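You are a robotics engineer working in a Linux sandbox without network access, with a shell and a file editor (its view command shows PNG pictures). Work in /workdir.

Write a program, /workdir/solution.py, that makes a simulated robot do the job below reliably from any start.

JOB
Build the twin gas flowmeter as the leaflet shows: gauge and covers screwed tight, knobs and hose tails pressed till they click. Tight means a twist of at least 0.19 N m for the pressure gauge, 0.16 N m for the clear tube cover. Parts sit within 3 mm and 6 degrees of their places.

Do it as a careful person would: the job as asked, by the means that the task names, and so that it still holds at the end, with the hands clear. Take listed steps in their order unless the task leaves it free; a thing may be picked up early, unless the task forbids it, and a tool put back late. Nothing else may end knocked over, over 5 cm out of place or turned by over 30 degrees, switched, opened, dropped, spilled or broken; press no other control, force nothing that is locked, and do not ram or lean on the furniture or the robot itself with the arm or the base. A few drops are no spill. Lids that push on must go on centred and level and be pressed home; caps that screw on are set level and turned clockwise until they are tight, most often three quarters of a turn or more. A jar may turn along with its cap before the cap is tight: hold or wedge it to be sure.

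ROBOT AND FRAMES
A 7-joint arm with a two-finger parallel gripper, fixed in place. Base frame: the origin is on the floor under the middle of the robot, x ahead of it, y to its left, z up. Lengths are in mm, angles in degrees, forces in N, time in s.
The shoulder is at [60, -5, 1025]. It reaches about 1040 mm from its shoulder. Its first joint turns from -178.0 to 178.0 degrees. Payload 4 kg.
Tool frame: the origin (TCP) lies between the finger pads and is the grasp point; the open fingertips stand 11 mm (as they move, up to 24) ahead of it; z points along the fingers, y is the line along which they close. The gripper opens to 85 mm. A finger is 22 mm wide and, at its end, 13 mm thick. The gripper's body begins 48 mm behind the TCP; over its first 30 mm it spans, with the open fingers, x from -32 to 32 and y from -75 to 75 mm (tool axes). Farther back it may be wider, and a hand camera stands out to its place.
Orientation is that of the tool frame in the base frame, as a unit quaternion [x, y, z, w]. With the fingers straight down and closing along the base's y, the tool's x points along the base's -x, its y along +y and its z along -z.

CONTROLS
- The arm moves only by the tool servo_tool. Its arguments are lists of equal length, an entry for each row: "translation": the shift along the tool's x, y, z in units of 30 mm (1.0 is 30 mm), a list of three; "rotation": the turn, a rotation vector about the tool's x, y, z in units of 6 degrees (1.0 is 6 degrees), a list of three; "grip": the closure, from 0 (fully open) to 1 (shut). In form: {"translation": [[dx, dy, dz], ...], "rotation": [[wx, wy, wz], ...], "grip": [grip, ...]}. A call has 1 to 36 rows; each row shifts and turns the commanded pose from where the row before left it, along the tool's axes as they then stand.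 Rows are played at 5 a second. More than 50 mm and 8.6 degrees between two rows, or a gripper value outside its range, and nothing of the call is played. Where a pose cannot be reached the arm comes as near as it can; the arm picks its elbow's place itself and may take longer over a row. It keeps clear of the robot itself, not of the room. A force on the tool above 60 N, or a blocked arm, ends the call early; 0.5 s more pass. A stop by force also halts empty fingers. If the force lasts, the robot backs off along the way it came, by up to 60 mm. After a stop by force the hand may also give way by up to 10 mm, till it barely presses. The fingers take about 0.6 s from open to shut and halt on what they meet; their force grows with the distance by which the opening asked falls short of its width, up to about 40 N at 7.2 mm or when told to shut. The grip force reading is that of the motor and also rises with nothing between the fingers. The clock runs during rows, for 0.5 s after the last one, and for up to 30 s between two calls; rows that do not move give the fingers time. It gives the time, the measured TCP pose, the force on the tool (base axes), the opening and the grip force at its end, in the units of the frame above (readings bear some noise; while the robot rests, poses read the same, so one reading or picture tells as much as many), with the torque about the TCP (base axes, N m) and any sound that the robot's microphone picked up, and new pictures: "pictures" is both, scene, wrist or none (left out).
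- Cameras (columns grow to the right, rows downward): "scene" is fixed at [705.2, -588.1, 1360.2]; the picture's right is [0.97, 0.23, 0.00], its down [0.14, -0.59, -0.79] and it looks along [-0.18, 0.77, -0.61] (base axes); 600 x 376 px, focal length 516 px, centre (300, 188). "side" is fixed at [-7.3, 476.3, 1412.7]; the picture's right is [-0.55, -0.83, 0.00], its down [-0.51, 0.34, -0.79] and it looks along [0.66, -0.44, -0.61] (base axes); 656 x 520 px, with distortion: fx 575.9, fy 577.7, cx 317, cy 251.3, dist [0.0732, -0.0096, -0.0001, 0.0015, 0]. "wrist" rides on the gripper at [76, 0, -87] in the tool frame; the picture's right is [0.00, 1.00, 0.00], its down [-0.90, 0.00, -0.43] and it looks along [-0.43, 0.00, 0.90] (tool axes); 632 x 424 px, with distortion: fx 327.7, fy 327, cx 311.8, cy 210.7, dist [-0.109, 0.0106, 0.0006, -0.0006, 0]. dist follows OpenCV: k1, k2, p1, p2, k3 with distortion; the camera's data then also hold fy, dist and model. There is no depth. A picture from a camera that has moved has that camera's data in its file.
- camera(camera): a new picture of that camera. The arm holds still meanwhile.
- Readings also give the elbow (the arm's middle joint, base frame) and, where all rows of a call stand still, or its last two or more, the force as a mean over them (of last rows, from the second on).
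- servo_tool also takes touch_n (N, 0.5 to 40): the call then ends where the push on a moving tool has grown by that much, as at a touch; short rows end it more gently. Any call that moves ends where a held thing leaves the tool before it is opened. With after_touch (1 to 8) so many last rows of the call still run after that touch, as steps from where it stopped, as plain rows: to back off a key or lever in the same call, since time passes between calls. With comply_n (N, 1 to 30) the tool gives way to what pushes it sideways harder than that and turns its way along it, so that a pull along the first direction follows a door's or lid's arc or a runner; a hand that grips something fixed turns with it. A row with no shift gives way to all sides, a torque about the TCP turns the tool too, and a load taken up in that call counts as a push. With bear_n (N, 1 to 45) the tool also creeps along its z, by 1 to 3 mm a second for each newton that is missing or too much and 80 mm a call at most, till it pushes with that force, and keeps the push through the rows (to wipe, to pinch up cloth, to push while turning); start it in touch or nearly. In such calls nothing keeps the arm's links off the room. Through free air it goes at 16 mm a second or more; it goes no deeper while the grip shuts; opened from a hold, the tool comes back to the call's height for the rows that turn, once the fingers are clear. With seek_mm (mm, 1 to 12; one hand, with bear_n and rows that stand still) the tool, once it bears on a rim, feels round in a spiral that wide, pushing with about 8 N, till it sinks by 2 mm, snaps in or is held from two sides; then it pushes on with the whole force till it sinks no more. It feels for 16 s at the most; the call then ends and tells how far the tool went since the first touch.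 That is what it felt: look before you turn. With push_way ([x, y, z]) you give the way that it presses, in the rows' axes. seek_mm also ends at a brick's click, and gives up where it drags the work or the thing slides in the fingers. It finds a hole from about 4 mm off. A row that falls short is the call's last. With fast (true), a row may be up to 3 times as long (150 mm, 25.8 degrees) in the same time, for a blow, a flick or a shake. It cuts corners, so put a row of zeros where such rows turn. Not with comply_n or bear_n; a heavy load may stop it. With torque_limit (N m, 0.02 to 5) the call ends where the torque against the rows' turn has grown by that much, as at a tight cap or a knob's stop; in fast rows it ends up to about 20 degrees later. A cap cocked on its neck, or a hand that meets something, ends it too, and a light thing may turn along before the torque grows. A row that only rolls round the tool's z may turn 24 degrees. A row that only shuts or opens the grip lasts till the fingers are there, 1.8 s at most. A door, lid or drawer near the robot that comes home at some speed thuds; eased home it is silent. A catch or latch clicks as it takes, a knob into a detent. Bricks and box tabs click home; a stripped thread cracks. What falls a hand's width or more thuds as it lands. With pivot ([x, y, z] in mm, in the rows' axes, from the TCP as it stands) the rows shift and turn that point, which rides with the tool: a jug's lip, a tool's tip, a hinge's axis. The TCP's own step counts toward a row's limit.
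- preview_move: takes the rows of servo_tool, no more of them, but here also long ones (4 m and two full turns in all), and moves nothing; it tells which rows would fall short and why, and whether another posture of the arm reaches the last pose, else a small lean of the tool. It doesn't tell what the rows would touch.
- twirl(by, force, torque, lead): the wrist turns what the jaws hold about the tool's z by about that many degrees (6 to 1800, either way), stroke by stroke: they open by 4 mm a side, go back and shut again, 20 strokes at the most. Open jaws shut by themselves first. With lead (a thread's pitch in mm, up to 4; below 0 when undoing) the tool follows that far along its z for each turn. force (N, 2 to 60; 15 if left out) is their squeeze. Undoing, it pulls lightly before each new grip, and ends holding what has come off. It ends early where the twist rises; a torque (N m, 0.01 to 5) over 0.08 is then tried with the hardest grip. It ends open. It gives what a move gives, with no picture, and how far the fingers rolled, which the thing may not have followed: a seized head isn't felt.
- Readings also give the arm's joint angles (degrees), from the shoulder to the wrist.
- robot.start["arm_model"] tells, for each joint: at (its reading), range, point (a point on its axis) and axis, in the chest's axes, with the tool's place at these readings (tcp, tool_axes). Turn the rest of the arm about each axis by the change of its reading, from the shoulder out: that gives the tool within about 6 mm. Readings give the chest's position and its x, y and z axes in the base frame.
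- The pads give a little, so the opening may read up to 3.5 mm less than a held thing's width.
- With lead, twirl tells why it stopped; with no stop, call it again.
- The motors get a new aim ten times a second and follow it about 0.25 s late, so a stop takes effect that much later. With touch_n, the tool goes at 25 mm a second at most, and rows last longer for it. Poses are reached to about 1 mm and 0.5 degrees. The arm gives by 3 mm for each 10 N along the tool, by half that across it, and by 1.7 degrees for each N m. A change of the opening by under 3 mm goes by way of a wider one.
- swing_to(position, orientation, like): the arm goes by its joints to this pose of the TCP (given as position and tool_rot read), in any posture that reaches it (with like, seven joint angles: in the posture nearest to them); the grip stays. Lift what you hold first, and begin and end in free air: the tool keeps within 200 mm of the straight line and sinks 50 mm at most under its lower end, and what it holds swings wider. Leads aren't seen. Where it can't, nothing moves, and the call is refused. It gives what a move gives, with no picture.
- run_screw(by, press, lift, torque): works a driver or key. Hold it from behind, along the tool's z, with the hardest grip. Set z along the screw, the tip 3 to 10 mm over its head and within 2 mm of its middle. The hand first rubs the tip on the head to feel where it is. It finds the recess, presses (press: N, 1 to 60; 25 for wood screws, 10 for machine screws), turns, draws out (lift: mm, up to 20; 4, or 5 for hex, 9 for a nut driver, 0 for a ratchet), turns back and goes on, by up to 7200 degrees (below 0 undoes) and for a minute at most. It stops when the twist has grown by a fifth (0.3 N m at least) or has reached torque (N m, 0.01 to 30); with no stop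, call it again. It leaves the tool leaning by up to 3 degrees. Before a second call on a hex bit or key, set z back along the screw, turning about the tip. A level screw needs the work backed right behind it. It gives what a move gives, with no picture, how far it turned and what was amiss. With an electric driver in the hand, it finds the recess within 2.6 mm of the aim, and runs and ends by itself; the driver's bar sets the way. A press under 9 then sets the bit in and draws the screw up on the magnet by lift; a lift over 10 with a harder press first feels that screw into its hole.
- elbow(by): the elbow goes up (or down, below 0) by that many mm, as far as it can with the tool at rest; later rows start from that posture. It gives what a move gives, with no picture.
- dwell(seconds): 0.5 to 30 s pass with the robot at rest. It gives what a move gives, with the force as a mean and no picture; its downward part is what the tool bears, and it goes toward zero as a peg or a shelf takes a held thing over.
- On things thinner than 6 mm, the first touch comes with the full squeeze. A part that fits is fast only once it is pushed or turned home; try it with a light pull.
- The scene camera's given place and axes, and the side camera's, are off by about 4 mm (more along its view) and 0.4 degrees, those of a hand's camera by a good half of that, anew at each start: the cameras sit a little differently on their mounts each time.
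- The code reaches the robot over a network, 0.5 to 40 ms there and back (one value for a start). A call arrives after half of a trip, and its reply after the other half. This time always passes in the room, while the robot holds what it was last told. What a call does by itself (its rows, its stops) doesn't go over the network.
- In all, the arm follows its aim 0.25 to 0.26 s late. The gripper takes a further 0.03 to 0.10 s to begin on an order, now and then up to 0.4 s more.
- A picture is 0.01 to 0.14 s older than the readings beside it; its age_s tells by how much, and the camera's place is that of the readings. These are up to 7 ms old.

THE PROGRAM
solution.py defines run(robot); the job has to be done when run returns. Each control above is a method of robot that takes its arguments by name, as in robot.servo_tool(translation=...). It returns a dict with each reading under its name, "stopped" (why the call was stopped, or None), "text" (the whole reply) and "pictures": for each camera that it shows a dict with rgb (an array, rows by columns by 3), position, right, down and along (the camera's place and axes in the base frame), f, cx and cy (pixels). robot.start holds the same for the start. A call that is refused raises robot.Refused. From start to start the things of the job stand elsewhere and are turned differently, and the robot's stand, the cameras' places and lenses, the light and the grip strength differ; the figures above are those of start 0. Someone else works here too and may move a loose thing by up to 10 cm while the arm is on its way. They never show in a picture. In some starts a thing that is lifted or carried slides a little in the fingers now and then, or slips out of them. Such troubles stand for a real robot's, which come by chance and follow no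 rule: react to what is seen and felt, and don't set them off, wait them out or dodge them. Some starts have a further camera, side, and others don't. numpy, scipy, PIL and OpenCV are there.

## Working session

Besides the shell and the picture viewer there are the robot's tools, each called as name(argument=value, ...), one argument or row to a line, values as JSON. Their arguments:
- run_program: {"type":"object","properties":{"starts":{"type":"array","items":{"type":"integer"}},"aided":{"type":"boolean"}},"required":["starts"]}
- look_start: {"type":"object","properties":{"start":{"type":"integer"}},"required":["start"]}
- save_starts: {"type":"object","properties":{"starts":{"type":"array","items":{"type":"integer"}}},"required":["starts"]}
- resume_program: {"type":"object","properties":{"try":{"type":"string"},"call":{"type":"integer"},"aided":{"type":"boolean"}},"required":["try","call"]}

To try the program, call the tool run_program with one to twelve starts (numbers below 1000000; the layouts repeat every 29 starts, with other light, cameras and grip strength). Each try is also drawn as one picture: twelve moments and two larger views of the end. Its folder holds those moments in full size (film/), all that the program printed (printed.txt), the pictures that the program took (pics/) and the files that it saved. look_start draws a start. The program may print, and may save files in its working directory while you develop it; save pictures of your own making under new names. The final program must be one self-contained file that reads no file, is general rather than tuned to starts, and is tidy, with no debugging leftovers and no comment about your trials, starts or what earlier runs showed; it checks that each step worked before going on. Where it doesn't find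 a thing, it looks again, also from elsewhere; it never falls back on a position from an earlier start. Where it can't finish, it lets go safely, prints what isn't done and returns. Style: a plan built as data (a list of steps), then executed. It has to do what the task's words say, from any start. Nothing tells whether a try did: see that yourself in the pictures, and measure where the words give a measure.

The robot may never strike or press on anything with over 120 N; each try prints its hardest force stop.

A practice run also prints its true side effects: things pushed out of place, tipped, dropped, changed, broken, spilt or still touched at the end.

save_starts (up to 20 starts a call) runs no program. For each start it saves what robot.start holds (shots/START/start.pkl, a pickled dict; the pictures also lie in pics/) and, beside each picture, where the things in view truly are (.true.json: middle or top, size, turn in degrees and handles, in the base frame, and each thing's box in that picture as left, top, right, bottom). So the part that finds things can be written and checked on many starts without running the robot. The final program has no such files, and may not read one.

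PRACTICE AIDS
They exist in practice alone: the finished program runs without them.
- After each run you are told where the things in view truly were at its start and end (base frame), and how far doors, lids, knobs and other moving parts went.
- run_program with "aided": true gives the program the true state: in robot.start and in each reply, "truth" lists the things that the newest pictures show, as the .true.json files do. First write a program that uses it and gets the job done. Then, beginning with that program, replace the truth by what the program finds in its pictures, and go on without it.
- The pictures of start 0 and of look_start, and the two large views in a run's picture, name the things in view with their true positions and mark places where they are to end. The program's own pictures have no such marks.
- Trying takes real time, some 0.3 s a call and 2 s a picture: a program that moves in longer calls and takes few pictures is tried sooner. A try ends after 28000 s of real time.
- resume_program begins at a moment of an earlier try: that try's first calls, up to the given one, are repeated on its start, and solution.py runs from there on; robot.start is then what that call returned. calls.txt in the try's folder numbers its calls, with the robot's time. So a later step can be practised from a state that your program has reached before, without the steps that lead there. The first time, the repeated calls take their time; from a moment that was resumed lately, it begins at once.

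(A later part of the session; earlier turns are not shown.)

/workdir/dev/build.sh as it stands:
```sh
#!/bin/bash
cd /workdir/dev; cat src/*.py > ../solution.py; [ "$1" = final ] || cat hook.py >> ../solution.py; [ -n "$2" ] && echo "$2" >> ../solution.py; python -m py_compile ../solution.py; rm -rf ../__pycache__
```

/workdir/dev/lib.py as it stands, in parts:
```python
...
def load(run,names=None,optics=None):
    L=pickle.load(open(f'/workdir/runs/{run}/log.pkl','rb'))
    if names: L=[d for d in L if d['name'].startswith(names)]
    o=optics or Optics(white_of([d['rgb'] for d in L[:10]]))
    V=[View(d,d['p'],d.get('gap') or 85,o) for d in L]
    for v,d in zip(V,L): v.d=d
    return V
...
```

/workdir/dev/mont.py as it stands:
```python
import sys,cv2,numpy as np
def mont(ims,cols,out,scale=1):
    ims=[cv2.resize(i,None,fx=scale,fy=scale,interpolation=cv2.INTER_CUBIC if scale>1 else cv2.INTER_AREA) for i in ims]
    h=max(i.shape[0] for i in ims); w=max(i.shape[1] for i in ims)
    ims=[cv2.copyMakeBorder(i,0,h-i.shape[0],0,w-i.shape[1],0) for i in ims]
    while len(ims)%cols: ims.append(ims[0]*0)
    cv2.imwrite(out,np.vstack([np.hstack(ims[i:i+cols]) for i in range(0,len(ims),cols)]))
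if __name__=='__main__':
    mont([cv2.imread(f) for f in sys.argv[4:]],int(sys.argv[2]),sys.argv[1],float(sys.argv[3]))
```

run_program(
  starts=[226,227,228,229,230,231,232,233,234,235],
  aided=false,
)

```text
start 226: the program ran to its end; ended at 1225 s after 684 calls; force stops 0; side effects: none; picture: runs/028_start226/film.png
truly, at the start (base frame, mm): gas block middle [676.0, 153.0, 768.0], turned -45.0 degrees; rubber seal cup middle [457.0, 252.0, 769.0], turned 60.0 degrees; scale tube middle [516.0, 448.0, 784.0], turned -45.0 degrees; red float middle [529.0, 527.0, 749.0], turned -114.0 degrees; white tube stopper middle [338.0, 274.0, 750.0], turned 151.0 degrees; rubber seal cup middle [506.0, 242.0, 769.0], turned 153.0 degrees; scale tube middle [561.0, 403.0, 784.0], turned -45.0 degrees; red float middle [573.0, 478.0, 749.0], turned -19.0 degrees; white tube stopper middle [392.0, 179.0, 750.0], turned -38.0 degrees; pressure gauge middle [407.0, 294.0, 776.0], turned -45.0 degrees; clear tube cover middle [418.0, 460.0, 811.0], turned 137.0 degrees; green valve knob middle [411.0, 390.0, 769.0], turned 60.0 degrees; brass hose tail middle [802.0, 274.0, 760.0], turned -107.0 degrees; clear tube cover middle [590.0, 320.0, 811.0], turned -17.0 degrees; green valve knob middle [346.0, 373.0, 769.0], turned -101.0 degrees; brass hose tail middle [629.0, 51.0, 760.0], turned 85.0 degrees
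truly, at the end (base frame, mm): gas block middle [676.0, 153.0, 768.0], turned -45.0 degrees; rubber seal cup middle [729.0, 119.0, 788.0], turned 41.0 degrees; scale tube middle [642.0, 207.0, 823.0], turned -70.0 degrees; red float middle [642.0, 207.0, 812.0], turned -162.0 degrees; white tube stopper middle [642.0, 207.0, 865.0], turned 126.0 degrees; rubber seal cup middle [642.0, 207.0, 788.0], turned 140.0 degrees; scale tube middle [729.0, 119.0, 823.0], turned -73.0 degrees; red float middle [728.0, 120.0, 812.0], turned -94.0 degrees; white tube stopper middle [729.0, 119.0, 865.0], turned -177.0 degrees; pressure gauge middle [686.0, 163.0, 803.0], turned -63.0 degrees; clear tube cover middle [642.0, 207.0, 831.0], turned 111.0 degrees; green valve knob middle [636.0, 149.0, 794.0], turned 12.0 degrees; brass hose tail middle [605.0, 181.0, 802.0], turned -59.0 degrees; clear tube cover middle [730.0, 119.0, 831.0], turned -32.0 degrees; green valve knob middle [672.0, 113.0, 794.0], turned -144.0 degrees; brass hose tail middle [704.0, 82.0, 802.0], turned 86.0 degrees
The flowmeter is built.

start 227: the program ran to its end; ended at 1612 s after 852 calls; force stops 0; side effects: none; picture: runs/028_start227/film.png
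truly, at the start (base frame, mm): gas block middle [765.0, 41.0, 768.0], turned -6.0 degrees; rubber seal cup middle [568.0, 228.0, 769.0], turned 86.0 degrees; scale tube middle [530.0, 380.0, 784.0], turned -45.0 degrees; red float middle [550.0, 106.0, 749.0], turned -125.0 degrees; white tube stopper middle [320.0, 385.0, 750.0], turned -100.0 degrees; rubber seal cup middle [454.0, 183.0, 769.0], turned -45.0 degrees; scale tube middle [575.0, 335.0, 784.0], turned -45.0 degrees; red float middle [699.0, 237.0, 749.0], turned 1.0 degrees; white tube stopper middle [333.0, 168.0, 750.0], turned 130.0 degrees; pressure gauge middle [419.0, 226.0, 776.0], turned -45.0 degrees; clear tube cover middle [480.0, 427.0, 811.0], turned -45.0 degrees; green valve knob middle [463.0, 372.0, 769.0], turned 5.0 degrees; brass hose tail middle [583.0, 437.0, 760.0], turned -40.0 degrees; clear tube cover middle [522.0, 192.0, 811.0], turned -98.0 degrees; green valve knob middle [324.0, 299.0, 769.0], turned -85.0 degrees; brass hose tail middle [369.0, 437.0, 760.0], turned -4.0 degrees
truly, at the end (base frame, mm): gas block middle [765.0, 41.0, 768.0], turned -6.0 degrees; rubber seal cup middle [829.0, 47.0, 788.0], turned -175.0 degrees; scale tube middle [705.0, 61.0, 823.0], turned -35.0 degrees; red float middle [706.0, 61.0, 812.0], turned -113.0 degrees; white tube stopper middle [829.0, 47.0, 865.0], turned -84.0 degrees; rubber seal cup middle [705.0, 61.0, 788.0], turned -59.0 degrees; scale tube middle [829.0, 47.0, 823.0], turned -121.0 degrees; red float middle [830.0, 47.0, 812.0], turned -66.0 degrees; white tube stopper middle [705.0, 61.0, 865.0], turned 104.0 degrees; pressure gauge middle [767.0, 54.0, 803.0], turned 24.0 degrees; clear tube cover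 middle [828.0, 48.0, 831.0], turned -29.0 degrees; green valve knob middle [787.0, 7.0, 794.0], turned -82.0 degrees; brass hose tail middle [831.0, 2.0, 802.0], turned -109.0 degrees; clear tube cover middle [705.0, 61.0, 831.0], turned -115.0 degrees; green valve knob middle [737.0, 12.0, 794.0], turned -113.0 degrees; brass hose tail middle [692.0, 17.0, 802.0], turned -57.0 degrees
The flowmeter is built.

start 228: the program ran to its end; ended at 1903 s after 992 calls; force stops 0; side effects: none; picture: runs/028_start228/film.png
truly, at the start (base frame, mm): gas block middle [892.0, 50.0, 768.0], turned 170.0 degrees; rubber seal cup middle [516.0, 283.0, 769.0], turned 136.0 degrees; scale tube middle [622.0, 334.0, 784.0], turned -48.0 degrees; red float middle [516.0, 446.0, 749.0], turned 142.0 degrees; white tube stopper middle [776.0, 297.0, 750.0], turned -171.0 degrees; rubber seal cup middle [679.0, 204.0, 769.0], turned -129.0 degrees; scale tube middle [664.0, 286.0, 784.0], turned -48.0 degrees; red float middle [457.0, 371.0, 749.0], turned 62.0 degrees; white tube stopper middle [709.0, -27.0, 750.0], turned -51.0 degrees; pressure gauge middle [504.0, 185.0, 776.0], turned -48.0 degrees; clear tube cover middle [574.0, 382.0, 811.0], turned -48.0 degrees; green valve knob middle [632.0, 226.0, 769.0], turned -116.0 degrees; brass hose tail middle [435.0, 395.0, 760.0], turned 6.0 degrees; clear tube cover middle [570.0, 295.0, 811.0], turned 52.0 degrees; green valve knob middle [595.0, 145.0, 769.0], turned -103.0 degrees; brass hose tail middle [430.0, 147.0, 760.0], turned -6.0 degrees
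truly, at the end (base frame, mm): gas block middle [892.0, 50.0, 768.0], turned 170.0 degrees; rubber seal cup middle [830.0, 47.0, 788.0], turned 170.0 degrees; scale tube middle [830.0, 47.0, 823.0], turned -120.0 degrees; red float middle [951.0, 27.0, 812.0], turned 173.0 degrees; white tube stopper middle [952.0, 26.0, 865.0], turned -147.0 degrees; rubber seal cup middle [951.0, 26.0, 788.0], turned 148.0 degrees; scale tube middle [952.0, 26.0, 823.0], turned -117.0 degrees; red float middle [830.0, 46.0, 812.0], turned 120.0 degrees; white tube stopper middle [830.0, 47.0, 865.0], turned -91.0 degrees; pressure gauge middle [890.0, 36.0, 803.0], turned -123.0 degrees; clear tube cover middle [951.0, 26.0, 831.0], turned -30.0 degrees; green valve knob middle [922.0, 77.0, 794.0], turned -172.0 degrees; brass hose tail middle [966.0, 69.0, 802.0], turned 39.0 degrees; clear tube cover middle [829.0, 47.0, 831.0], turned -5.0 degrees; green valve knob middle [873.0, 85.0, 794.0], turned 118.0 degrees; brass hose tail middle [828.0, 93.0, 802.0], turned 69.0 degrees
The flowmeter is built.

start 229: the program ran to its end; ended at 1250 s after 711 calls; force stops 0; side effects: none; picture: runs/028_start229/film.png
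truly, at the start (base frame, mm): gas block middle [693.0, 41.0, 768.0], turned 76.0 degrees; rubber seal cup middle [390.0, 427.0, 769.0], turned 139.0 degrees; scale tube middle [478.0, 429.0, 784.0], turned -41.0 degrees; red float middle [620.0, 397.0, 749.0], turned 101.0 degrees; white tube stopper middle [417.0, 130.0, 750.0], turned 127.0 degrees; rubber seal cup middle [314.0, 314.0, 769.0], turned 3.0 degrees; scale tube middle [526.0, 388.0, 784.0], turned -41.0 degrees; red float middle [587.0, 249.0, 749.0], turned 79.0 degrees; white tube stopper middle [290.0, 441.0, 750.0], turned -111.0 degrees; pressure gauge middle [380.0, 267.0, 776.0], turned -41.0 degrees; clear tube cover middle [424.0, 471.0, 811.0], turned -41.0 degrees; green valve knob middle [442.0, 262.0, 769.0], turned 122.0 degrees; brass hose tail middle [502.0, 98.0, 760.0], turned 143.0 degrees; clear tube cover middle [534.0, 312.0, 811.0], turned -105.0 degrees; green valve knob middle [442.0, 371.0, 769.0], turned 1.0 degrees; brass hose tail middle [609.0, 229.0, 760.0], turned -47.0 degrees
truly, at the end (base frame, mm): gas block middle [693.0, 41.0, 768.0], turned 76.0 degrees; rubber seal cup middle [694.0, 105.0, 788.0], turned 101.0 degrees; scale tube middle [665.0, -16.0, 823.0], turned -43.0 degrees; red float middle [694.0, 105.0, 812.0], turned 81.0 degrees; white tube stopper middle [666.0, -16.0, 865.0], turned 105.0 degrees; rubber seal cup middle [665.0, -16.0, 788.0], turned -46.0 degrees; scale tube middle [694.0, 105.0, 823.0], turned -71.0 degrees; red float middle [665.0, -15.0, 812.0], turned 118.0 degrees; white tube stopper middle [694.0, 105.0, 865.0], turned -164.0 degrees; pressure gauge middle [680.0, 44.0, 803.0], turned -73.0 degrees; clear tube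 cover middle [665.0, -16.0, 831.0], turned -90.0 degrees; green valve knob middle [717.0, 9.0, 794.0], turned 47.0 degrees; brass hose tail middle [707.0, -34.0, 802.0], turned 128.0 degrees; clear tube cover middle [695.0, 105.0, 831.0], turned -122.0 degrees; green valve knob middle [729.0, 58.0, 794.0], turned -48.0 degrees; brass hose tail middle [740.0, 101.0, 802.0], turned -62.0 degrees
The flowmeter is built.

start 230: the program ran to its end; ended at 1572 s after 804 calls; force stops 0; side effects: none; picture: runs/028_start230/film.png
truly, at the start (base frame, mm): gas block middle [738.0, 115.0, 768.0], turned -46.0 degrees; rubber seal cup middle [554.0, 212.0, 769.0], turned -53.0 degrees; scale tube middle [622.0, 413.0, 784.0], turned -45.0 degrees; red float middle [716.0, 407.0, 749.0], turned -2.0 degrees; white tube stopper middle [802.0, 324.0, 750.0], turned 94.0 degrees; rubber seal cup middle [650.0, 284.0, 769.0], turned -163.0 degrees; scale tube middle [667.0, 368.0, 784.0], turned -45.0 degrees; red float middle [724.0, 451.0, 749.0], turned 154.0 degrees; white tube stopper middle [349.0, 304.0, 750.0], turned 5.0 degrees; pressure gauge middle [513.0, 258.0, 776.0], turned -45.0 degrees; clear tube cover middle [563.0, 460.0, 811.0], turned -36.0 degrees; green valve knob middle [483.0, 335.0, 769.0], turned 58.0 degrees; brass hose tail middle [512.0, 529.0, 760.0], turned 20.0 degrees; clear tube cover middle [696.0, 318.0, 811.0], turned -7.0 degrees; green valve knob middle [560.0, 280.0, 769.0], turned 4.0 degrees; brass hose tail middle [636.0, 24.0, 760.0], turned -126.0 degrees
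truly, at the end (base frame, mm): gas block middle [738.0, 115.0, 768.0], turned -46.0 degrees; rubber seal cup middle [791.0, 80.0, 788.0], turned -10.0 degrees; scale tube middle [704.0, 168.0, 823.0], turned -53.0 degrees; red float middle [705.0, 169.0, 812.0], turned -8.0 degrees; white tube stopper middle [791.0, 80.0, 865.0], turned 3.0 degrees; rubber seal cup middle [704.0, 169.0, 788.0], turned -173.0 degrees; scale tube middle [790.0, 80.0, 823.0], turned -10.0 degrees; red float middle [790.0, 80.0, 812.0], turned 140.0 degrees; white tube stopper middle [704.0, 169.0, 865.0], turned 94.0 degrees; pressure gauge middle [748.0, 124.0, 803.0], turned -68.0 degrees; clear tube cover middle [705.0, 169.0, 831.0], turned -61.0 degrees; green valve knob middle [698.0, 111.0, 794.0], turned 29.0 degrees; brass hose tail middle [667.0, 143.0, 802.0], turned -31.0 degrees; clear tube cover middle [791.0, 80.0, 831.0], turned -8.0 degrees; green valve knob middle [733.0, 75.0, 794.0], turned 11.0 degrees; brass hose tail middle [764.0, 43.0, 802.0], turned -139.0 degrees
The flowmeter is built.

start 231: the program ran to its end; ended at 1358 s after 796 calls; force stops 0; side effects: none; picture: runs/028_start231/film.png
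truly, at the start (base frame, mm): gas block middle [641.0, 44.0, 768.0], turned 156.0 degrees; rubber seal cup middle [456.0, 323.0, 769.0], turned -100.0 degrees; scale tube middle [481.0, 413.0, 784.0], turned -45.0 degrees; red float middle [554.0, 419.0, 749.0], turned -96.0 degrees; white tube stopper middle [545.0, 218.0, 750.0], turned -135.0 degrees; rubber seal cup middle [406.0, 215.0, 769.0], turned -45.0 degrees; scale tube middle [526.0, 368.0, 784.0], turned -45.0 degrees; red float middle [459.0, 79.0, 749.0], turned -133.0 degrees; white tube stopper middle [695.0, 281.0, 750.0], turned 65.0 degrees; pressure gauge middle [371.0, 258.0, 776.0], turned -45.0 degrees; clear tube cover middle [424.0, 475.0, 811.0], turned -118.0 degrees; green valve knob middle [382.0, 403.0, 769.0], turned -171.0 degrees; brass hose tail middle [193.0, 333.0, 760.0], turned -170.0 degrees; clear tube cover middle [572.0, 318.0, 811.0], turned -45.0 degrees; green valve knob middle [403.0, 311.0, 769.0], turned 116.0 degrees; brass hose tail middle [656.0, 371.0, 760.0], turned 147.0 degrees
truly, at the end (base frame, mm): gas block middle [641.0, 44.0, 768.0], turned 156.0 degrees; rubber seal cup middle [692.0, 7.0, 788.0], turned -138.0 degrees; scale tube middle [578.0, 57.0, 823.0], turned -83.0 degrees; white tube stopper middle [578.0, 57.0, 865.0], turned -101.0 degrees; rubber seal cup middle [578.0, 57.0, 788.0], turned -80.0 degrees; scale tube middle [692.0, 7.0, 823.0], turned -37.0 degrees; red float middle [578.0, 57.0, 812.0], turned -164.0 degrees; white tube stopper middle [692.0, 7.0, 865.0], turned 42.0 degrees; pressure gauge middle [635.0, 32.0, 803.0], turned -31.0 degrees; clear tube cover middle [579.0, 57.0, 831.0], turned -160.0 degrees; green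 valve knob middle [676.0, 63.0, 794.0], turned 143.0 degrees; brass hose tail middle [589.0, 101.0, 802.0], turned 133.0 degrees; clear tube cover middle [692.0, 7.0, 831.0], turned -70.0 degrees; green valve knob middle [630.0, 83.0, 794.0], turned -139.0 degrees; brass hose tail middle [718.0, 45.0, 802.0], turned 118.0 degrees; flowmeter parts board middle [436.0, 323.0, 754.0], turned -45.0 degrees
press the right valve knob till it clicks: the fingers did not close on the valve knob
The flowmeter is built.

start 232: the program ran to its end; ended at 1548 s after 886 calls; force stops 0; side effects: none; picture: runs/028_start232/film.png
truly, at the start (base frame, mm): gas block middle [676.0, -46.0, 768.0], turned -136.0 degrees; rubber seal cup middle [559.0, 185.0, 769.0], turned -60.0 degrees; scale tube middle [524.0, 318.0, 784.0], turned -51.0 degrees; red float middle [583.0, -3.0, 749.0], turned -136.0 degrees; white tube stopper middle [501.0, 17.0, 750.0], turned 44.0 degrees; rubber seal cup middle [456.0, 288.0, 769.0], turned 7.0 degrees; scale tube middle [565.0, 268.0, 784.0], turned -51.0 degrees; red float middle [632.0, 54.0, 749.0], turned 154.0 degrees; white tube stopper middle [767.0, 148.0, 750.0], turned 28.0 degrees; pressure gauge middle [399.0, 175.0, 776.0], turned -51.0 degrees; clear tube cover middle [496.0, 224.0, 811.0], turned -4.0 degrees; green valve knob middle [456.0, 348.0, 769.0], turned 176.0 degrees; brass hose tail middle [637.0, 136.0, 760.0], turned 123.0 degrees; clear tube cover middle [620.0, 213.0, 811.0], turned -9.0 degrees; green valve knob middle [377.0, 253.0, 769.0], turned 146.0 degrees; brass hose tail middle [811.0, 98.0, 760.0], turned -95.0 degrees
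truly, at the end (base frame, mm): gas block middle [676.0, -46.0, 768.0], turned -136.0 degrees; rubber seal cup middle [730.0, -13.0, 788.0], turned -66.0 degrees; scale tube middle [640.0, -100.0, 823.0], turned -95.0 degrees; red float middle [640.0, -99.0, 812.0], turned -166.0 degrees; white tube stopper middle [640.0, -100.0, 865.0], turned 34.0 degrees; rubber seal cup middle [640.0, -100.0, 788.0], turned 44.0 degrees; scale tube middle [729.0, -14.0, 823.0], turned -66.0 degrees; red float middle [730.0, -13.0, 812.0], turned 161.0 degrees; white tube stopper middle [729.0, -14.0, 865.0], turned 14.0 degrees; pressure gauge middle [685.0, -56.0, 803.0], turned -78.0 degrees; clear tube cover middle [640.0, -99.0, 831.0], turned -33.0 degrees; green valve knob middle [672.0, -6.0, 794.0], turned 94.0 degrees; brass hose tail middle [604.0, -72.0, 802.0], turned 29.0 degrees; clear tube cover middle [730.0, -13.0, 831.0], turned -27.0 degrees; green valve knob middle [636.0, -41.0, 794.0], turned 103.0 degrees; brass hose tail middle [705.0, 25.0, 802.0], turned -101.0 degrees
drop the right float into its tube: the float is no longer where it was
put the stopper on the right tube: the stopper slipped out of the fingers
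The flowmeter is built.

start 233: the program ran to its end; ended at 1720 s after 875 calls; force stops 0; side effects: none; picture: runs/028_start233/film.png
truly, at the start (base frame, mm): gas block middle [815.0, 25.0, 768.0], turned -149.0 degrees; rubber seal cup middle [460.0, 344.0, 769.0], turned 61.0 degrees; scale tube middle [609.0, 450.0, 784.0], turned -49.0 degrees; red float middle [320.0, 311.0, 749.0], turned -161.0 degrees; white tube stopper middle [465.0, 216.0, 750.0], turned 144.0 degrees; rubber seal cup middle [473.0, 396.0, 769.0], turned -117.0 degrees; scale tube middle [652.0, 402.0, 784.0], turned -49.0 degrees; red float middle [450.0, 495.0, 749.0], turned -72.0 degrees; white tube stopper middle [649.0, 103.0, 750.0], turned -126.0 degrees; pressure gauge middle [490.0, 302.0, 776.0], turned -49.0 degrees; clear tube cover middle [622.0, 328.0, 811.0], turned 142.0 degrees; green valve knob middle [415.0, 378.0, 769.0], turned -49.0 degrees; brass hose tail middle [495.0, 164.0, 760.0], turned -141.0 degrees; clear tube cover middle [540.0, 387.0, 811.0], turned 29.0 degrees; green valve knob middle [530.0, 238.0, 769.0], turned 153.0 degrees; brass hose tail middle [363.0, 456.0, 760.0], turned -143.0 degrees
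truly, at the end (base frame, mm): gas block middle [815.0, 24.0, 768.0], turned -149.0 degrees; rubber seal cup middle [769.0, -19.0, 788.0], turned 15.0 degrees; scale tube middle [769.0, -19.0, 823.0], turned -89.0 degrees; red float middle [769.0, -19.0, 812.0], turned -93.0 degrees; white tube stopper middle [769.0, -19.0, 865.0], turned -155.0 degrees; rubber seal cup middle [875.0, 45.0, 788.0], turned -89.0 degrees; scale tube middle [876.0, 45.0, 823.0], turned -20.0 degrees; red float middle [876.0, 44.0, 812.0], turned -53.0 degrees; white tube stopper middle [875.0, 45.0, 865.0], turned -73.0 degrees; pressure gauge middle [822.0, 13.0, 803.0], turned -137.0 degrees; clear tube cover middle [875.0, 45.0, 831.0], turned 140.0 degrees; green valve knob middle [820.0, 64.0, 794.0], turned 36.0 degrees; brass hose tail middle [739.0, 15.0, 802.0], turned -160.0 degrees; clear tube cover middle [769.0, -19.0, 831.0], turned -7.0 degrees; green valve knob middle [777.0, 38.0, 794.0], turned 179.0 degrees; brass hose tail middle [859.0, 88.0, 802.0], turned -133.0 degrees
The flowmeter is built.

start 234: the program ran to its end; ended at 1195 s after 695 calls; force stops 0; side effects: none; picture: runs/028_start234/film.png
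truly, at the start (base frame, mm): gas block middle [595.0, 153.0, 768.0], turned -131.0 degrees; rubber seal cup middle [404.0, 433.0, 770.0], turned 161.0 degrees; scale tube middle [538.0, 474.0, 784.0], turned -44.0 degrees; red float middle [352.0, 279.0, 749.0], turned -28.0 degrees; white tube stopper middle [267.0, 374.0, 750.0], turned -12.0 degrees; rubber seal cup middle [608.0, 324.0, 769.0], turned 52.0 degrees; scale tube middle [584.0, 429.0, 784.0], turned -44.0 degrees; red float middle [704.0, 347.0, 749.0], turned 63.0 degrees; white tube stopper middle [507.0, 575.0, 750.0], turned 106.0 degrees; pressure gauge middle [431.0, 317.0, 776.0], turned -44.0 degrees; clear tube cover middle [467.0, 478.0, 811.0], turned 14.0 degrees; green valve knob middle [562.0, 290.0, 769.0], turned 119.0 degrees; brass hose tail middle [272.0, 300.0, 760.0], turned 163.0 degrees; clear tube cover middle [631.0, 379.0, 811.0], turned -44.0 degrees; green valve knob middle [462.0, 266.0, 769.0], turned 84.0 degrees; brass hose tail middle [727.0, 107.0, 760.0], turned 155.0 degrees
truly, at the end (base frame, mm): gas block middle [595.0, 153.0, 768.0], turned -131.0 degrees; rubber seal cup middle [564.0, 98.0, 788.0], turned 124.0 degrees; scale tube middle [564.0, 98.0, 823.0], turned -78.0 degrees; red float middle [564.0, 97.0, 812.0], turned -61.0 degrees; white tube stopper middle [564.0, 97.0, 865.0], turned -63.0 degrees; rubber seal cup middle [646.0, 190.0, 788.0], turned 19.0 degrees; scale tube middle [645.0, 190.0, 823.0], turned -20.0 degrees; red float middle [646.0, 191.0, 812.0], turned -31.0 degrees; white tube stopper middle [646.0, 190.0, 865.0], turned 72.0 degrees; pressure gauge middle [605.0, 144.0, 803.0], turned -66.0 degrees; clear tube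 cover middle [564.0, 98.0, 831.0], turned -20.0 degrees; green valve knob middle [588.0, 193.0, 794.0], turned 174.0 degrees; brass hose tail middle [525.0, 121.0, 802.0], turned 122.0 degrees; clear tube cover middle [646.0, 191.0, 831.0], turned -64.0 degrees; green valve knob middle [555.0, 155.0, 794.0], turned 68.0 degrees; brass hose tail middle [618.0, 226.0, 802.0], turned 168.0 degrees
The flowmeter is built.

start 235: the program ran to its end; ended at 1681 s after 885 calls; force stops 0; side effects: none; picture: runs/028_start235/film.png
truly, at the start (base frame, mm): gas block middle [745.0, 166.0, 768.0], turned -41.0 degrees; rubber seal cup middle [519.0, 301.0, 769.0], turned 152.0 degrees; scale tube middle [551.0, 484.0, 784.0], turned -45.0 degrees; red float middle [621.0, 495.0, 749.0], turned -56.0 degrees; white tube stopper middle [429.0, 260.0, 750.0], turned -167.0 degrees; rubber seal cup middle [528.0, 365.0, 769.0], turned 54.0 degrees; scale tube middle [597.0, 439.0, 784.0], turned -45.0 degrees; red float middle [632.0, 291.0, 749.0], turned 57.0 degrees; white tube stopper middle [585.0, 175.0, 750.0], turned -126.0 degrees; pressure gauge middle [442.0, 329.0, 776.0], turned -45.0 degrees; clear tube cover middle [473.0, 482.0, 811.0], turned -83.0 degrees; green valve knob middle [397.0, 446.0, 769.0], turned 133.0 degrees; brass hose tail middle [598.0, 107.0, 760.0], turned 8.0 degrees; clear tube cover middle [615.0, 372.0, 811.0], turned 180.0 degrees; green valve knob middle [448.0, 422.0, 769.0], turned 19.0 degrees; brass hose tail middle [722.0, 373.0, 760.0], turned 161.0 degrees
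truly, at the end (base frame, mm): gas block middle [745.0, 166.0, 768.0], turned -41.0 degrees; rubber seal cup middle [800.0, 136.0, 788.0], turned -169.0 degrees; scale tube middle [707.0, 216.0, 823.0], turned -71.0 degrees; red float middle [801.0, 136.0, 812.0], turned -91.0 degrees; white tube stopper middle [707.0, 217.0, 865.0], turned 162.0 degrees; rubber seal cup middle [707.0, 217.0, 788.0], turned 34.0 degrees; scale tube middle [800.0, 136.0, 823.0], turned -14.0 degrees; red float middle [707.0, 216.0, 812.0], turned -69.0 degrees; white tube stopper middle [801.0, 135.0, 865.0], turned -73.0 degrees; pressure gauge middle [754.0, 176.0, 803.0], turned -124.0 degrees; clear tube cover middle [707.0, 217.0, 831.0], turned -112.0 degrees; green valve knob middle [743.0, 126.0, 794.0], turned 131.0 degrees; brass hose tail middle [777.0, 96.0, 802.0], turned 50.0 degrees; clear tube cover middle [800.0, 135.0, 831.0], turned 132.0 degrees; green valve knob middle [705.0, 159.0, 794.0], turned -15.0 degrees; brass hose tail middle [671.0, 188.0, 802.0], turned 149.0 degrees
press the left valve knob till it clicks: the fingers did not close on the valve knob
The flowmeter is built.
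```

```bash
cd /workdir/dev; cat lg; for s in 231 235; do echo == $s; grep -n -B14 -A14 "SETBACK" ../runs/028_start$s/log.txt | cut -c1-210; done; ls ../runs/028_start231 ../runs/028_start231/film
```

```text
#!/bin/bash
# lg RUN [grep pattern]
sed 's/stopped in row/STOP/; s/: the force.*//; s/: the torque.*/ TQ/; s/  */ /g; s/\. servo //; s/\[ /[/g; s/ \]/]/g; s/ => None//; s/ (0s)//; s/\[\. \. \. \. \. \.\]//; s/ax\[-\?0\. -\?0\. 1\.\] //g' /workdir/runs/$1/log.txt | grep -E "${2:-.}" | cut -c1-${3:-170}
== 231
121-   342 #172      . servo foot [676.8  63.4 785.1] az6 F [0.0, 1.3, -0.4] Tz 0.02 [0.02, -0.02] gap 22.0 q [10 -9 53  6] snap stopped in row 16: the force on the tool changed by as much as was ask
122-   342 #172    enter [676.37  62.95 796.  ] 21 [4 12] => None foot-mouth [  0.48   0.4  -10.9 ] (0s)
123-   353 #181     inspect knob -1 => <knob [676.  63. 793.] s0 >  (0s)
124-   353 #181    confirm knob -1 => None  (0s)
125-   353 #181   push_in knob -1 => None  (2s)
126-   360 #184      sight <knob [403. 311. 769.] s0 > .. => None m0.90 (0s)
127-   362 #185       . servo tcp [403.  312.1 821.3] az42 F [-0.2, 0.6, -0.1] Tz 0.05  gap 35.0 q [-4  3 42 -2]  
128-   362 #186       . servo tcp [402.5 310.9 821.6] az42 F [0.7, 1.0, -1.2] Tz 0.01  gap 35.0 q [-4  3 43 -3]  
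129-   364 #187       . servo tcp [402.8 311.3 802.5] az42 F [-0.5, 0.0, 1.2] Tz 0.0  gap 35.0 q [-3  3 40 -3]  
130-   366 #188       . servo tcp [404.  310.7 793.2] az42 F [0.4, -0.8, -0.4] Tz -0.01  gap 35.0 q [-3  4 38 -3]  
131-   367 #189       . servo tcp [402.7 311.6 788.3] az42 F [0.2, 0.5, -0.2] Tz 0.0  gap 35.0 q [-3  4 38 -3]  
132-   367 #190       . servo tcp [402.9 310.9 787.2] az42 F [0.1, -0.7, 0.4] Tz 0.0  gap 35.0 q [-3  4 37 -3]  
133-   369 #191       . servo tcp [402.9 310.8 787.2] az42 F [-0.3, 0.1, -0.2] Tz 0.0  gap 0.2 q [-3  4 37 -3]  
134-   370 #192       . servo tcp [402.9 310.8 787.2] az42 F [-0.2, 0.1, 0.0] Tz -0.01  gap 34.7 q [-3  4 37 -3]  
135:   370 #192     /push_in/bring/take SETBACK the fingers did not close on the valve knob
136-   375 #194    empty_hand  => None  (0s)
137-   384 #199      . swing tcp [ 611.8 -109.2 1070.1] az84 F [0.4, -0.4, 0.6] Tz -0.02  gap 85.4 q [ -3 -12  95 101]  
138-   407 #219    take_stock  => . missing ['valve knob'] (2s)
139-   416 #225    inspect knob 1 => None  (0s)
140-   416 #225    check_column -1 => None  (0s)
141-   416 #225    check_column 1 => None  (0s)
142-   427 #232      study <knob [437. 353. 769.] s0 > => [<knob [437. 354. 769.] s0 > 0.63] m0.63 (1s)
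143-   427 #232     search knob False False => []  (1s)
144-   427 #232    find_missing  => None  (1s)
145-   427 #232   recover  => None  (4s)
146-   432 #235        . elbow tcp [419.8 364.3 852.6] az-32 F [0.2, -0.2, 0.2] Tz 0.0  gap 85.4 q [ 18 -14  53 -65]  
147-   433 #237      sight <knob [438. 353. 769.] s0 > .. => None m0.86 (0s)
148-   434 #238       . servo tcp [420.3 364.4 845.9] az-32 F [0.0, -0.7, 0.4] Tz 0.02  gap 85.4 q [ 17 -14  52 -65]  
149-   435 #239       . servo tcp [437.9 353.9 845.9] az-32 F [-0.3, 0.4, -0.2] Tz 0.0  gap 34.3 q [ 17 -14  53 -63]  
== 235
127-   421 #207       . elbow tcp [691.7 205.5 967.2] az-26 F [0.0, -0.1, -0.1] Tz 0.02  gap 84.9 q [  16   74   43 -122]  
128-   423 #209     inspect gauge 1 => <gauge [754. 176. 802.] s1 >  (1s)
129-   423 #209    confirm gauge 1 True => None  (1s)
130-   423 #209   screw_on gauge 1 => None  (4s)
131-   432 #212        . elbow tcp [382.3 426.2 847.9] az53 F [-0.6, 0.2, -0.1] Tz -0.02  gap 84.9 q [-15  13  47 -10]  
132-   433 #214      sight <knob [398. 447. 769.] s0 > .. => None m0.75 (0s)
133-   435 #215       . servo tcp [399.8 450.6 822.3] az53 F [0.6, 0.2, 0.6] Tz 0.03  gap 34.7 q [-14  14  46 -10]  
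134-   435 #216       . servo tcp [399.9 450.4 822.5] az53 F [0.3, 0.5, 0.8] Tz 0.03  gap 34.7 q [-14  14  47 -10]  
135-   438 #217       . servo tcp [401.8 451.3 803. ] az53 F [-0.1, 1.2, -0.8] Tz 0.01  gap 34.7 q [-14  14  45 -11]  
136-   439 #218       . servo tcp [398.8 450.7 792.8] az53 F [-0.4, 0.2, -0.2] Tz 0.0  gap 34.7 q [-13  14  43 -11]  
137-   440 #219       . servo tcp [400.6 451.2 790.9] az53 F [0.5, -0.4, 0.0] Tz 0.01  gap 34.7 q [-13  14  43 -11]  
138-   441 #220       . servo tcp [400.7 451.6 788.4] az53 F [-0.3, -1.5, -0.4] Tz 0.04  gap 34.7 q [-13  14  43 -11]  
139-   442 #221       . servo tcp [400.7 451.6 788.4] az53 F [-0.5, -0.3, -0.5] Tz -0.03  gap 0.0 q [-13  14  43 -11]  
140-   444 #222       . servo tcp [400.7 451.6 788.4] az53 F [0.3, -0.3, 0.5] Tz 0.03  gap 34.9 q [-13  14  43 -11]  
141:   444 #222     /push_in/bring/take SETBACK the fingers did not close on the valve knob
142-   448 #224    empty_hand  => None  (0s)
143-   458 #229      . swing tcp [ 611.9 -109.6 1069.6] az84 F [0.9, 0.1, -0.4] Tz 0.01  gap 85.0 q [ -2 -13  95 101]  
144-   481 #249    take_stock  => . missing ['valve knob'] (3s)
145-   494 #251      . elbow tcp [642.8 188.2 817.2] az-27 F [1.0, -0.9, 0.7] Tz 0.01  gap 85.0 q [  21   90   38 -156]  
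146-   512 #257      . elbow tcp [666.3 103.2 947.4] az54 F [0.0, -0.3, -0.4] Tz 0.01  gap 85.0 q [-18 -79  43 133]  
147-   514 #259    inspect knob -1 => None  (1s)
148-   514 #259    check_column -1 => None  (0s)
149-   514 #259    check_column 1 => None  (0s)
150-   527 #265        . elbow tcp [416.7 383.  840.7] az8 F [-0.1, -1.0, 0.7] Tz -0.01  gap 85.0 q [ 19 -28  96 -19]  
151-   528 #267      study <knob [396. 379. 769.] s0 > => [<knob [397. 379. 769.] s0 > 0.67] m0.67 (1s)
152-   528 #267     search knob False False => []  (1s)
153-   528 #267    find_missing  => None  (1s)
154-   528 #267   recover  => None  (4s)
155-   532 #270      sight <knob [449. 422. 769.] s0 > .. => None m0.81 (0s)
../runs/028_start231:
bench.pkl
calls.txt
film
film.png
log.pkl
log.txt
pics
printed.txt
solution.py

../runs/028_start231/film:
00_0s.png
01_44s.png
02_125s.png
03_159s.png
04_224s.png
05_320s.png
06_454s.png
07_631s.png
08_865s.png
09_1011s.png
10_1184s.png
11_1358s.png
```

View /workdir/runs/028_start231/film.png

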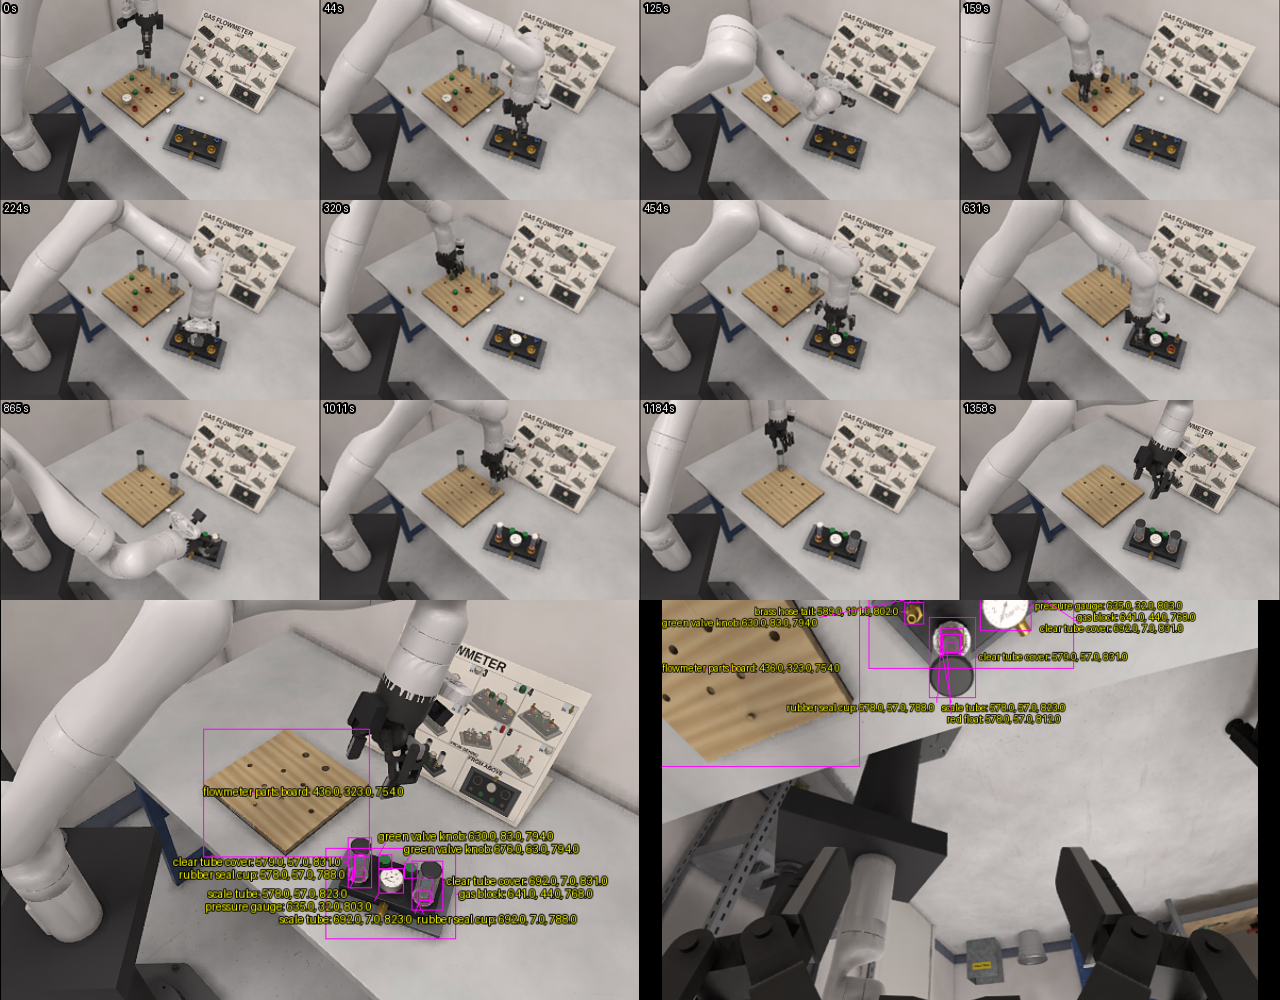

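```bash
cd /workdir/dev; cat lib.py | head -50; cat > /tmp/c1.py <<'EOF'
import pickle,sys,numpy as np,cv2
L=pickle.load(open(f'/workdir/runs/{sys.argv[1]}/log.pkl','rb'))
P=np.array(eval(sys.argv[2]),float); out=[]
for d in L:
    if 'inspect' in d['name'] and ('drop_in' in d['name'] or d is L[-1] or d is L[-2] or d is L[-3] or d is L[-4]):
        v=P-np.array(d['position']); z=v@d['along']; x=d['cx']+d['f']*(v@d['right'])/z; y=d['cy']+d['f']*(v@d['down'])/z
        if z>0 and 70<x<560 and 60<y<360:
            c=d['rgb'][max(0,int(y)-70):int(y)+70,int(x)-70:int(x)+70]; c=cv2.resize(c,(280,280),interpolation=cv2.INTER_CUBIC); cv2.putText(c,str(d['n']),(5,20),0,.6,(255,255,0),2); out.append(c)
cv2.imwrite('/workdir/v/a.png',np.hstack(out[:5])[...,::-1])
EOF
python /tmp/c1.py 028_start231 "[692,7,815]"
```

```text
import glob,pickle,sys,time
sys.path.insert(0,'/workdir/dev')
for f in sorted(glob.glob('/workdir/dev/src/*.py')): exec(compile(open(f).read(),f,'exec'))
from mont import mont
np.set_printoptions(suppress=True,linewidth=200,precision=2)
NAMES={'rubber seal cup':CUP,'scale tube':TUBE,'red float':FLOAT,'white tube stopper':STOPPER,'pressure gauge':GAUGE,'clear tube cover':COVER,'green valve knob':KNOB,'brass hose tail':TAIL}
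def load(run,names=None,optics=None):
    L=pickle.load(open(f'/workdir/runs/{run}/log.pkl','rb'))
    if names: L=[d for d in L if d['name'].startswith(names)]
    o=optics or Optics(white_of([d['rgb'] for d in L[:10]]))
    V=[View(d,d['p'],d.get('gap') or 85,o) for d in L]
    for v,d in zip(V,L): v.d=d
    return V
def draw(v,items,k=2,mask=True,crop=None):
    im=v.rgb[...,::-1].copy()
    if mask: im[cv2.morphologyEx(v.open_sight,cv2.MORPH_GRADIENT,np.ones((2,2),np.uint8))>0]=(255,0,255)
    im=cv2.resize(im,None,fx=k,fy=k,interpolation=cv2.INTER_CUBIC)
    for outline,pose in items:
        for u in traced(v,outline,pose)[1]: cv2.circle(im,tuple(((u+.5)*k-.5).round().astype(int).tolist()),1,(0,255,0),-1)
    if crop is not None:
        c,h=crop; u=(v.project(c)*k).clip(0,[632*k,424*k]).round().astype(int); h=int(h*k); im=cv2.copyMakeBorder(im,h,h,h,h,0)[u[1]:u[1]+2*h,u[0]:u[0]+2*h]
    return im
def true_block(T):
    b=[t for t in T if t['name']=='gas block'][0]; R=turn('z',b['yaw']); return Pose(np.array([*b['centre'][:2],TABLE])-4.5*R[:,1],R)
def track(run,name=None):
    """changes of the true places over a run"""
    L=pickle.load(open(f'/workdir/runs/{run}/log.pkl','rb')); last={}; out=[]
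    for d in L:
        for t in d['truth']:
            if t['name'] in NAMES and (name is None or name in t['name']):
                key=(t['name'],tuple(t['centre']),t['tilt'])
                if not any(k[0]==key[0] and norm(np.subtract(k[1],key[1]))<2.5 and abs(k[2]-key[2])<5 for k in last):
                    last[key]=1; out.append((d['n'],d['name'].split('/')[-2:],t['name'],t['centre'],t['tilt'],t['yaw'],d['p'].round()))
    return out
def views(run,a,b):
    L=pickle.load(open(f'/workdir/runs/{run}/log.pkl','rb')); w=white_of([d['rgb'] for d in L[:7]]); V=[]
    for d in L:
        if a<=d['n']<=b: v=View(d,d['p'],d['gap'],Optics(w,d['mount'])); v.d=d; V.append(v)
    return V
def crop(v,c,half,size=200):
    u=v.project(np.array(c,float)); h=half/v.scale_at(np.array(c,float)); k=size/(2*h)
    M=np.array([[k,0,size/2-k*u[0]],[0,k,size/2-k*u[1]]]); return cv2.warpAffine(v.rgb[...,::-1].copy(),M,(size,size),flags=cv2.INTER_CUBIC)
def sheet(ims,cols,path='/workdir/v/a.png'):
    ims=list(ims); ims+=[0*ims[0]]*(-len(ims)%cols); cv2.imwrite(path,np.vstack([np.hstack(ims[i:i+cols]) for i in range(0,len(ims),cols)]))
def label(im,s): cv2.putText(im,s,(3,12),0,.42,(0,0,0),3); cv2.putText(im,s,(3,12),0,.42,(0,255,255),1); return im
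```

View /workdir/v/a.png

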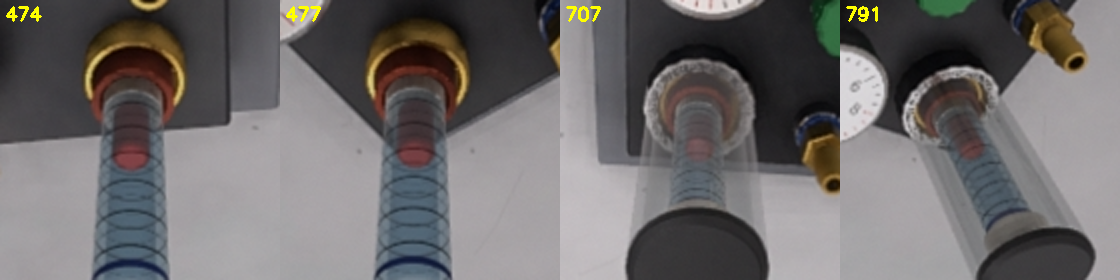

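```bash
cd /workdir/dev; for s in $(seq 226 235); do f=../runs/028_start$s/log.txt; echo -n "$s torques: "; grep -B1 "tighten.*True" $f | grep -o "Tz [-0-9.]*" | tr '\n' ' '; echo -n " sounds: "; grep -oE " (snap|click|thud|crack)[a-z]* " $f | sort | uniq -c | tr -s ' \n' ' '; echo; done; head -5 ../runs/028_start226/calls.txt | cut -c1-300; grep -m3 -i "snap" ../runs/028_start226/calls.txt | cut -c1-400
./build.sh final; cd ..; awk 'length>120' solution.py | wc -l; python -m pyflakes solution.py 2>&1 | head; grep -nE "open\(|pickle|truth|print\(|start [0-9]|trial|run 0|TODO" solution.py; wc solution.py
```

```text
226 torques: Tz 0.29 Tz 0.26 Tz 0.32  sounds:  4 snap 
227 torques: Tz 0.31 Tz 0.35 Tz 0.28  sounds:  4 snap 
228 torques: Tz 0.34 Tz 0.26 Tz 0.3  sounds:  4 snap 
229 torques: Tz 0.35 Tz 0.28 Tz 0.28  sounds:  4 snap 
230 torques: Tz 0.33 Tz 0.3 Tz 0.27  sounds:  4 snap 
231 torques: Tz 0.36 Tz 0.27 Tz 0.26  sounds:  4 snap 
232 torques: Tz 0.32 Tz 0.28 Tz 0.27  sounds:  4 snap 1 thud 
233 torques: Tz 0.29 Tz 0.49 Tz 0.27  sounds:  4 snap 
234 torques: Tz 0.33 Tz 0.31 Tz 0.28  sounds:  4 snap 
235 torques: Tz 0.28 Tz 0.3 Tz 0.29  sounds:  4 snap 
1 1.2 s servo_tool
2 1.9 s servo_tool
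3 3.0 s servo_tool
4 3.7 s servo_tool
5 16.6 s swing_to
0
python3.13: No module named pyflakes
1881:            print(f"{step.words}: {setback}")
1888:    print("Not done: " + "; ".join(step.words for step in due) if due else "The flowmeter is built.")
 1888 11538 92764 solution.py
```

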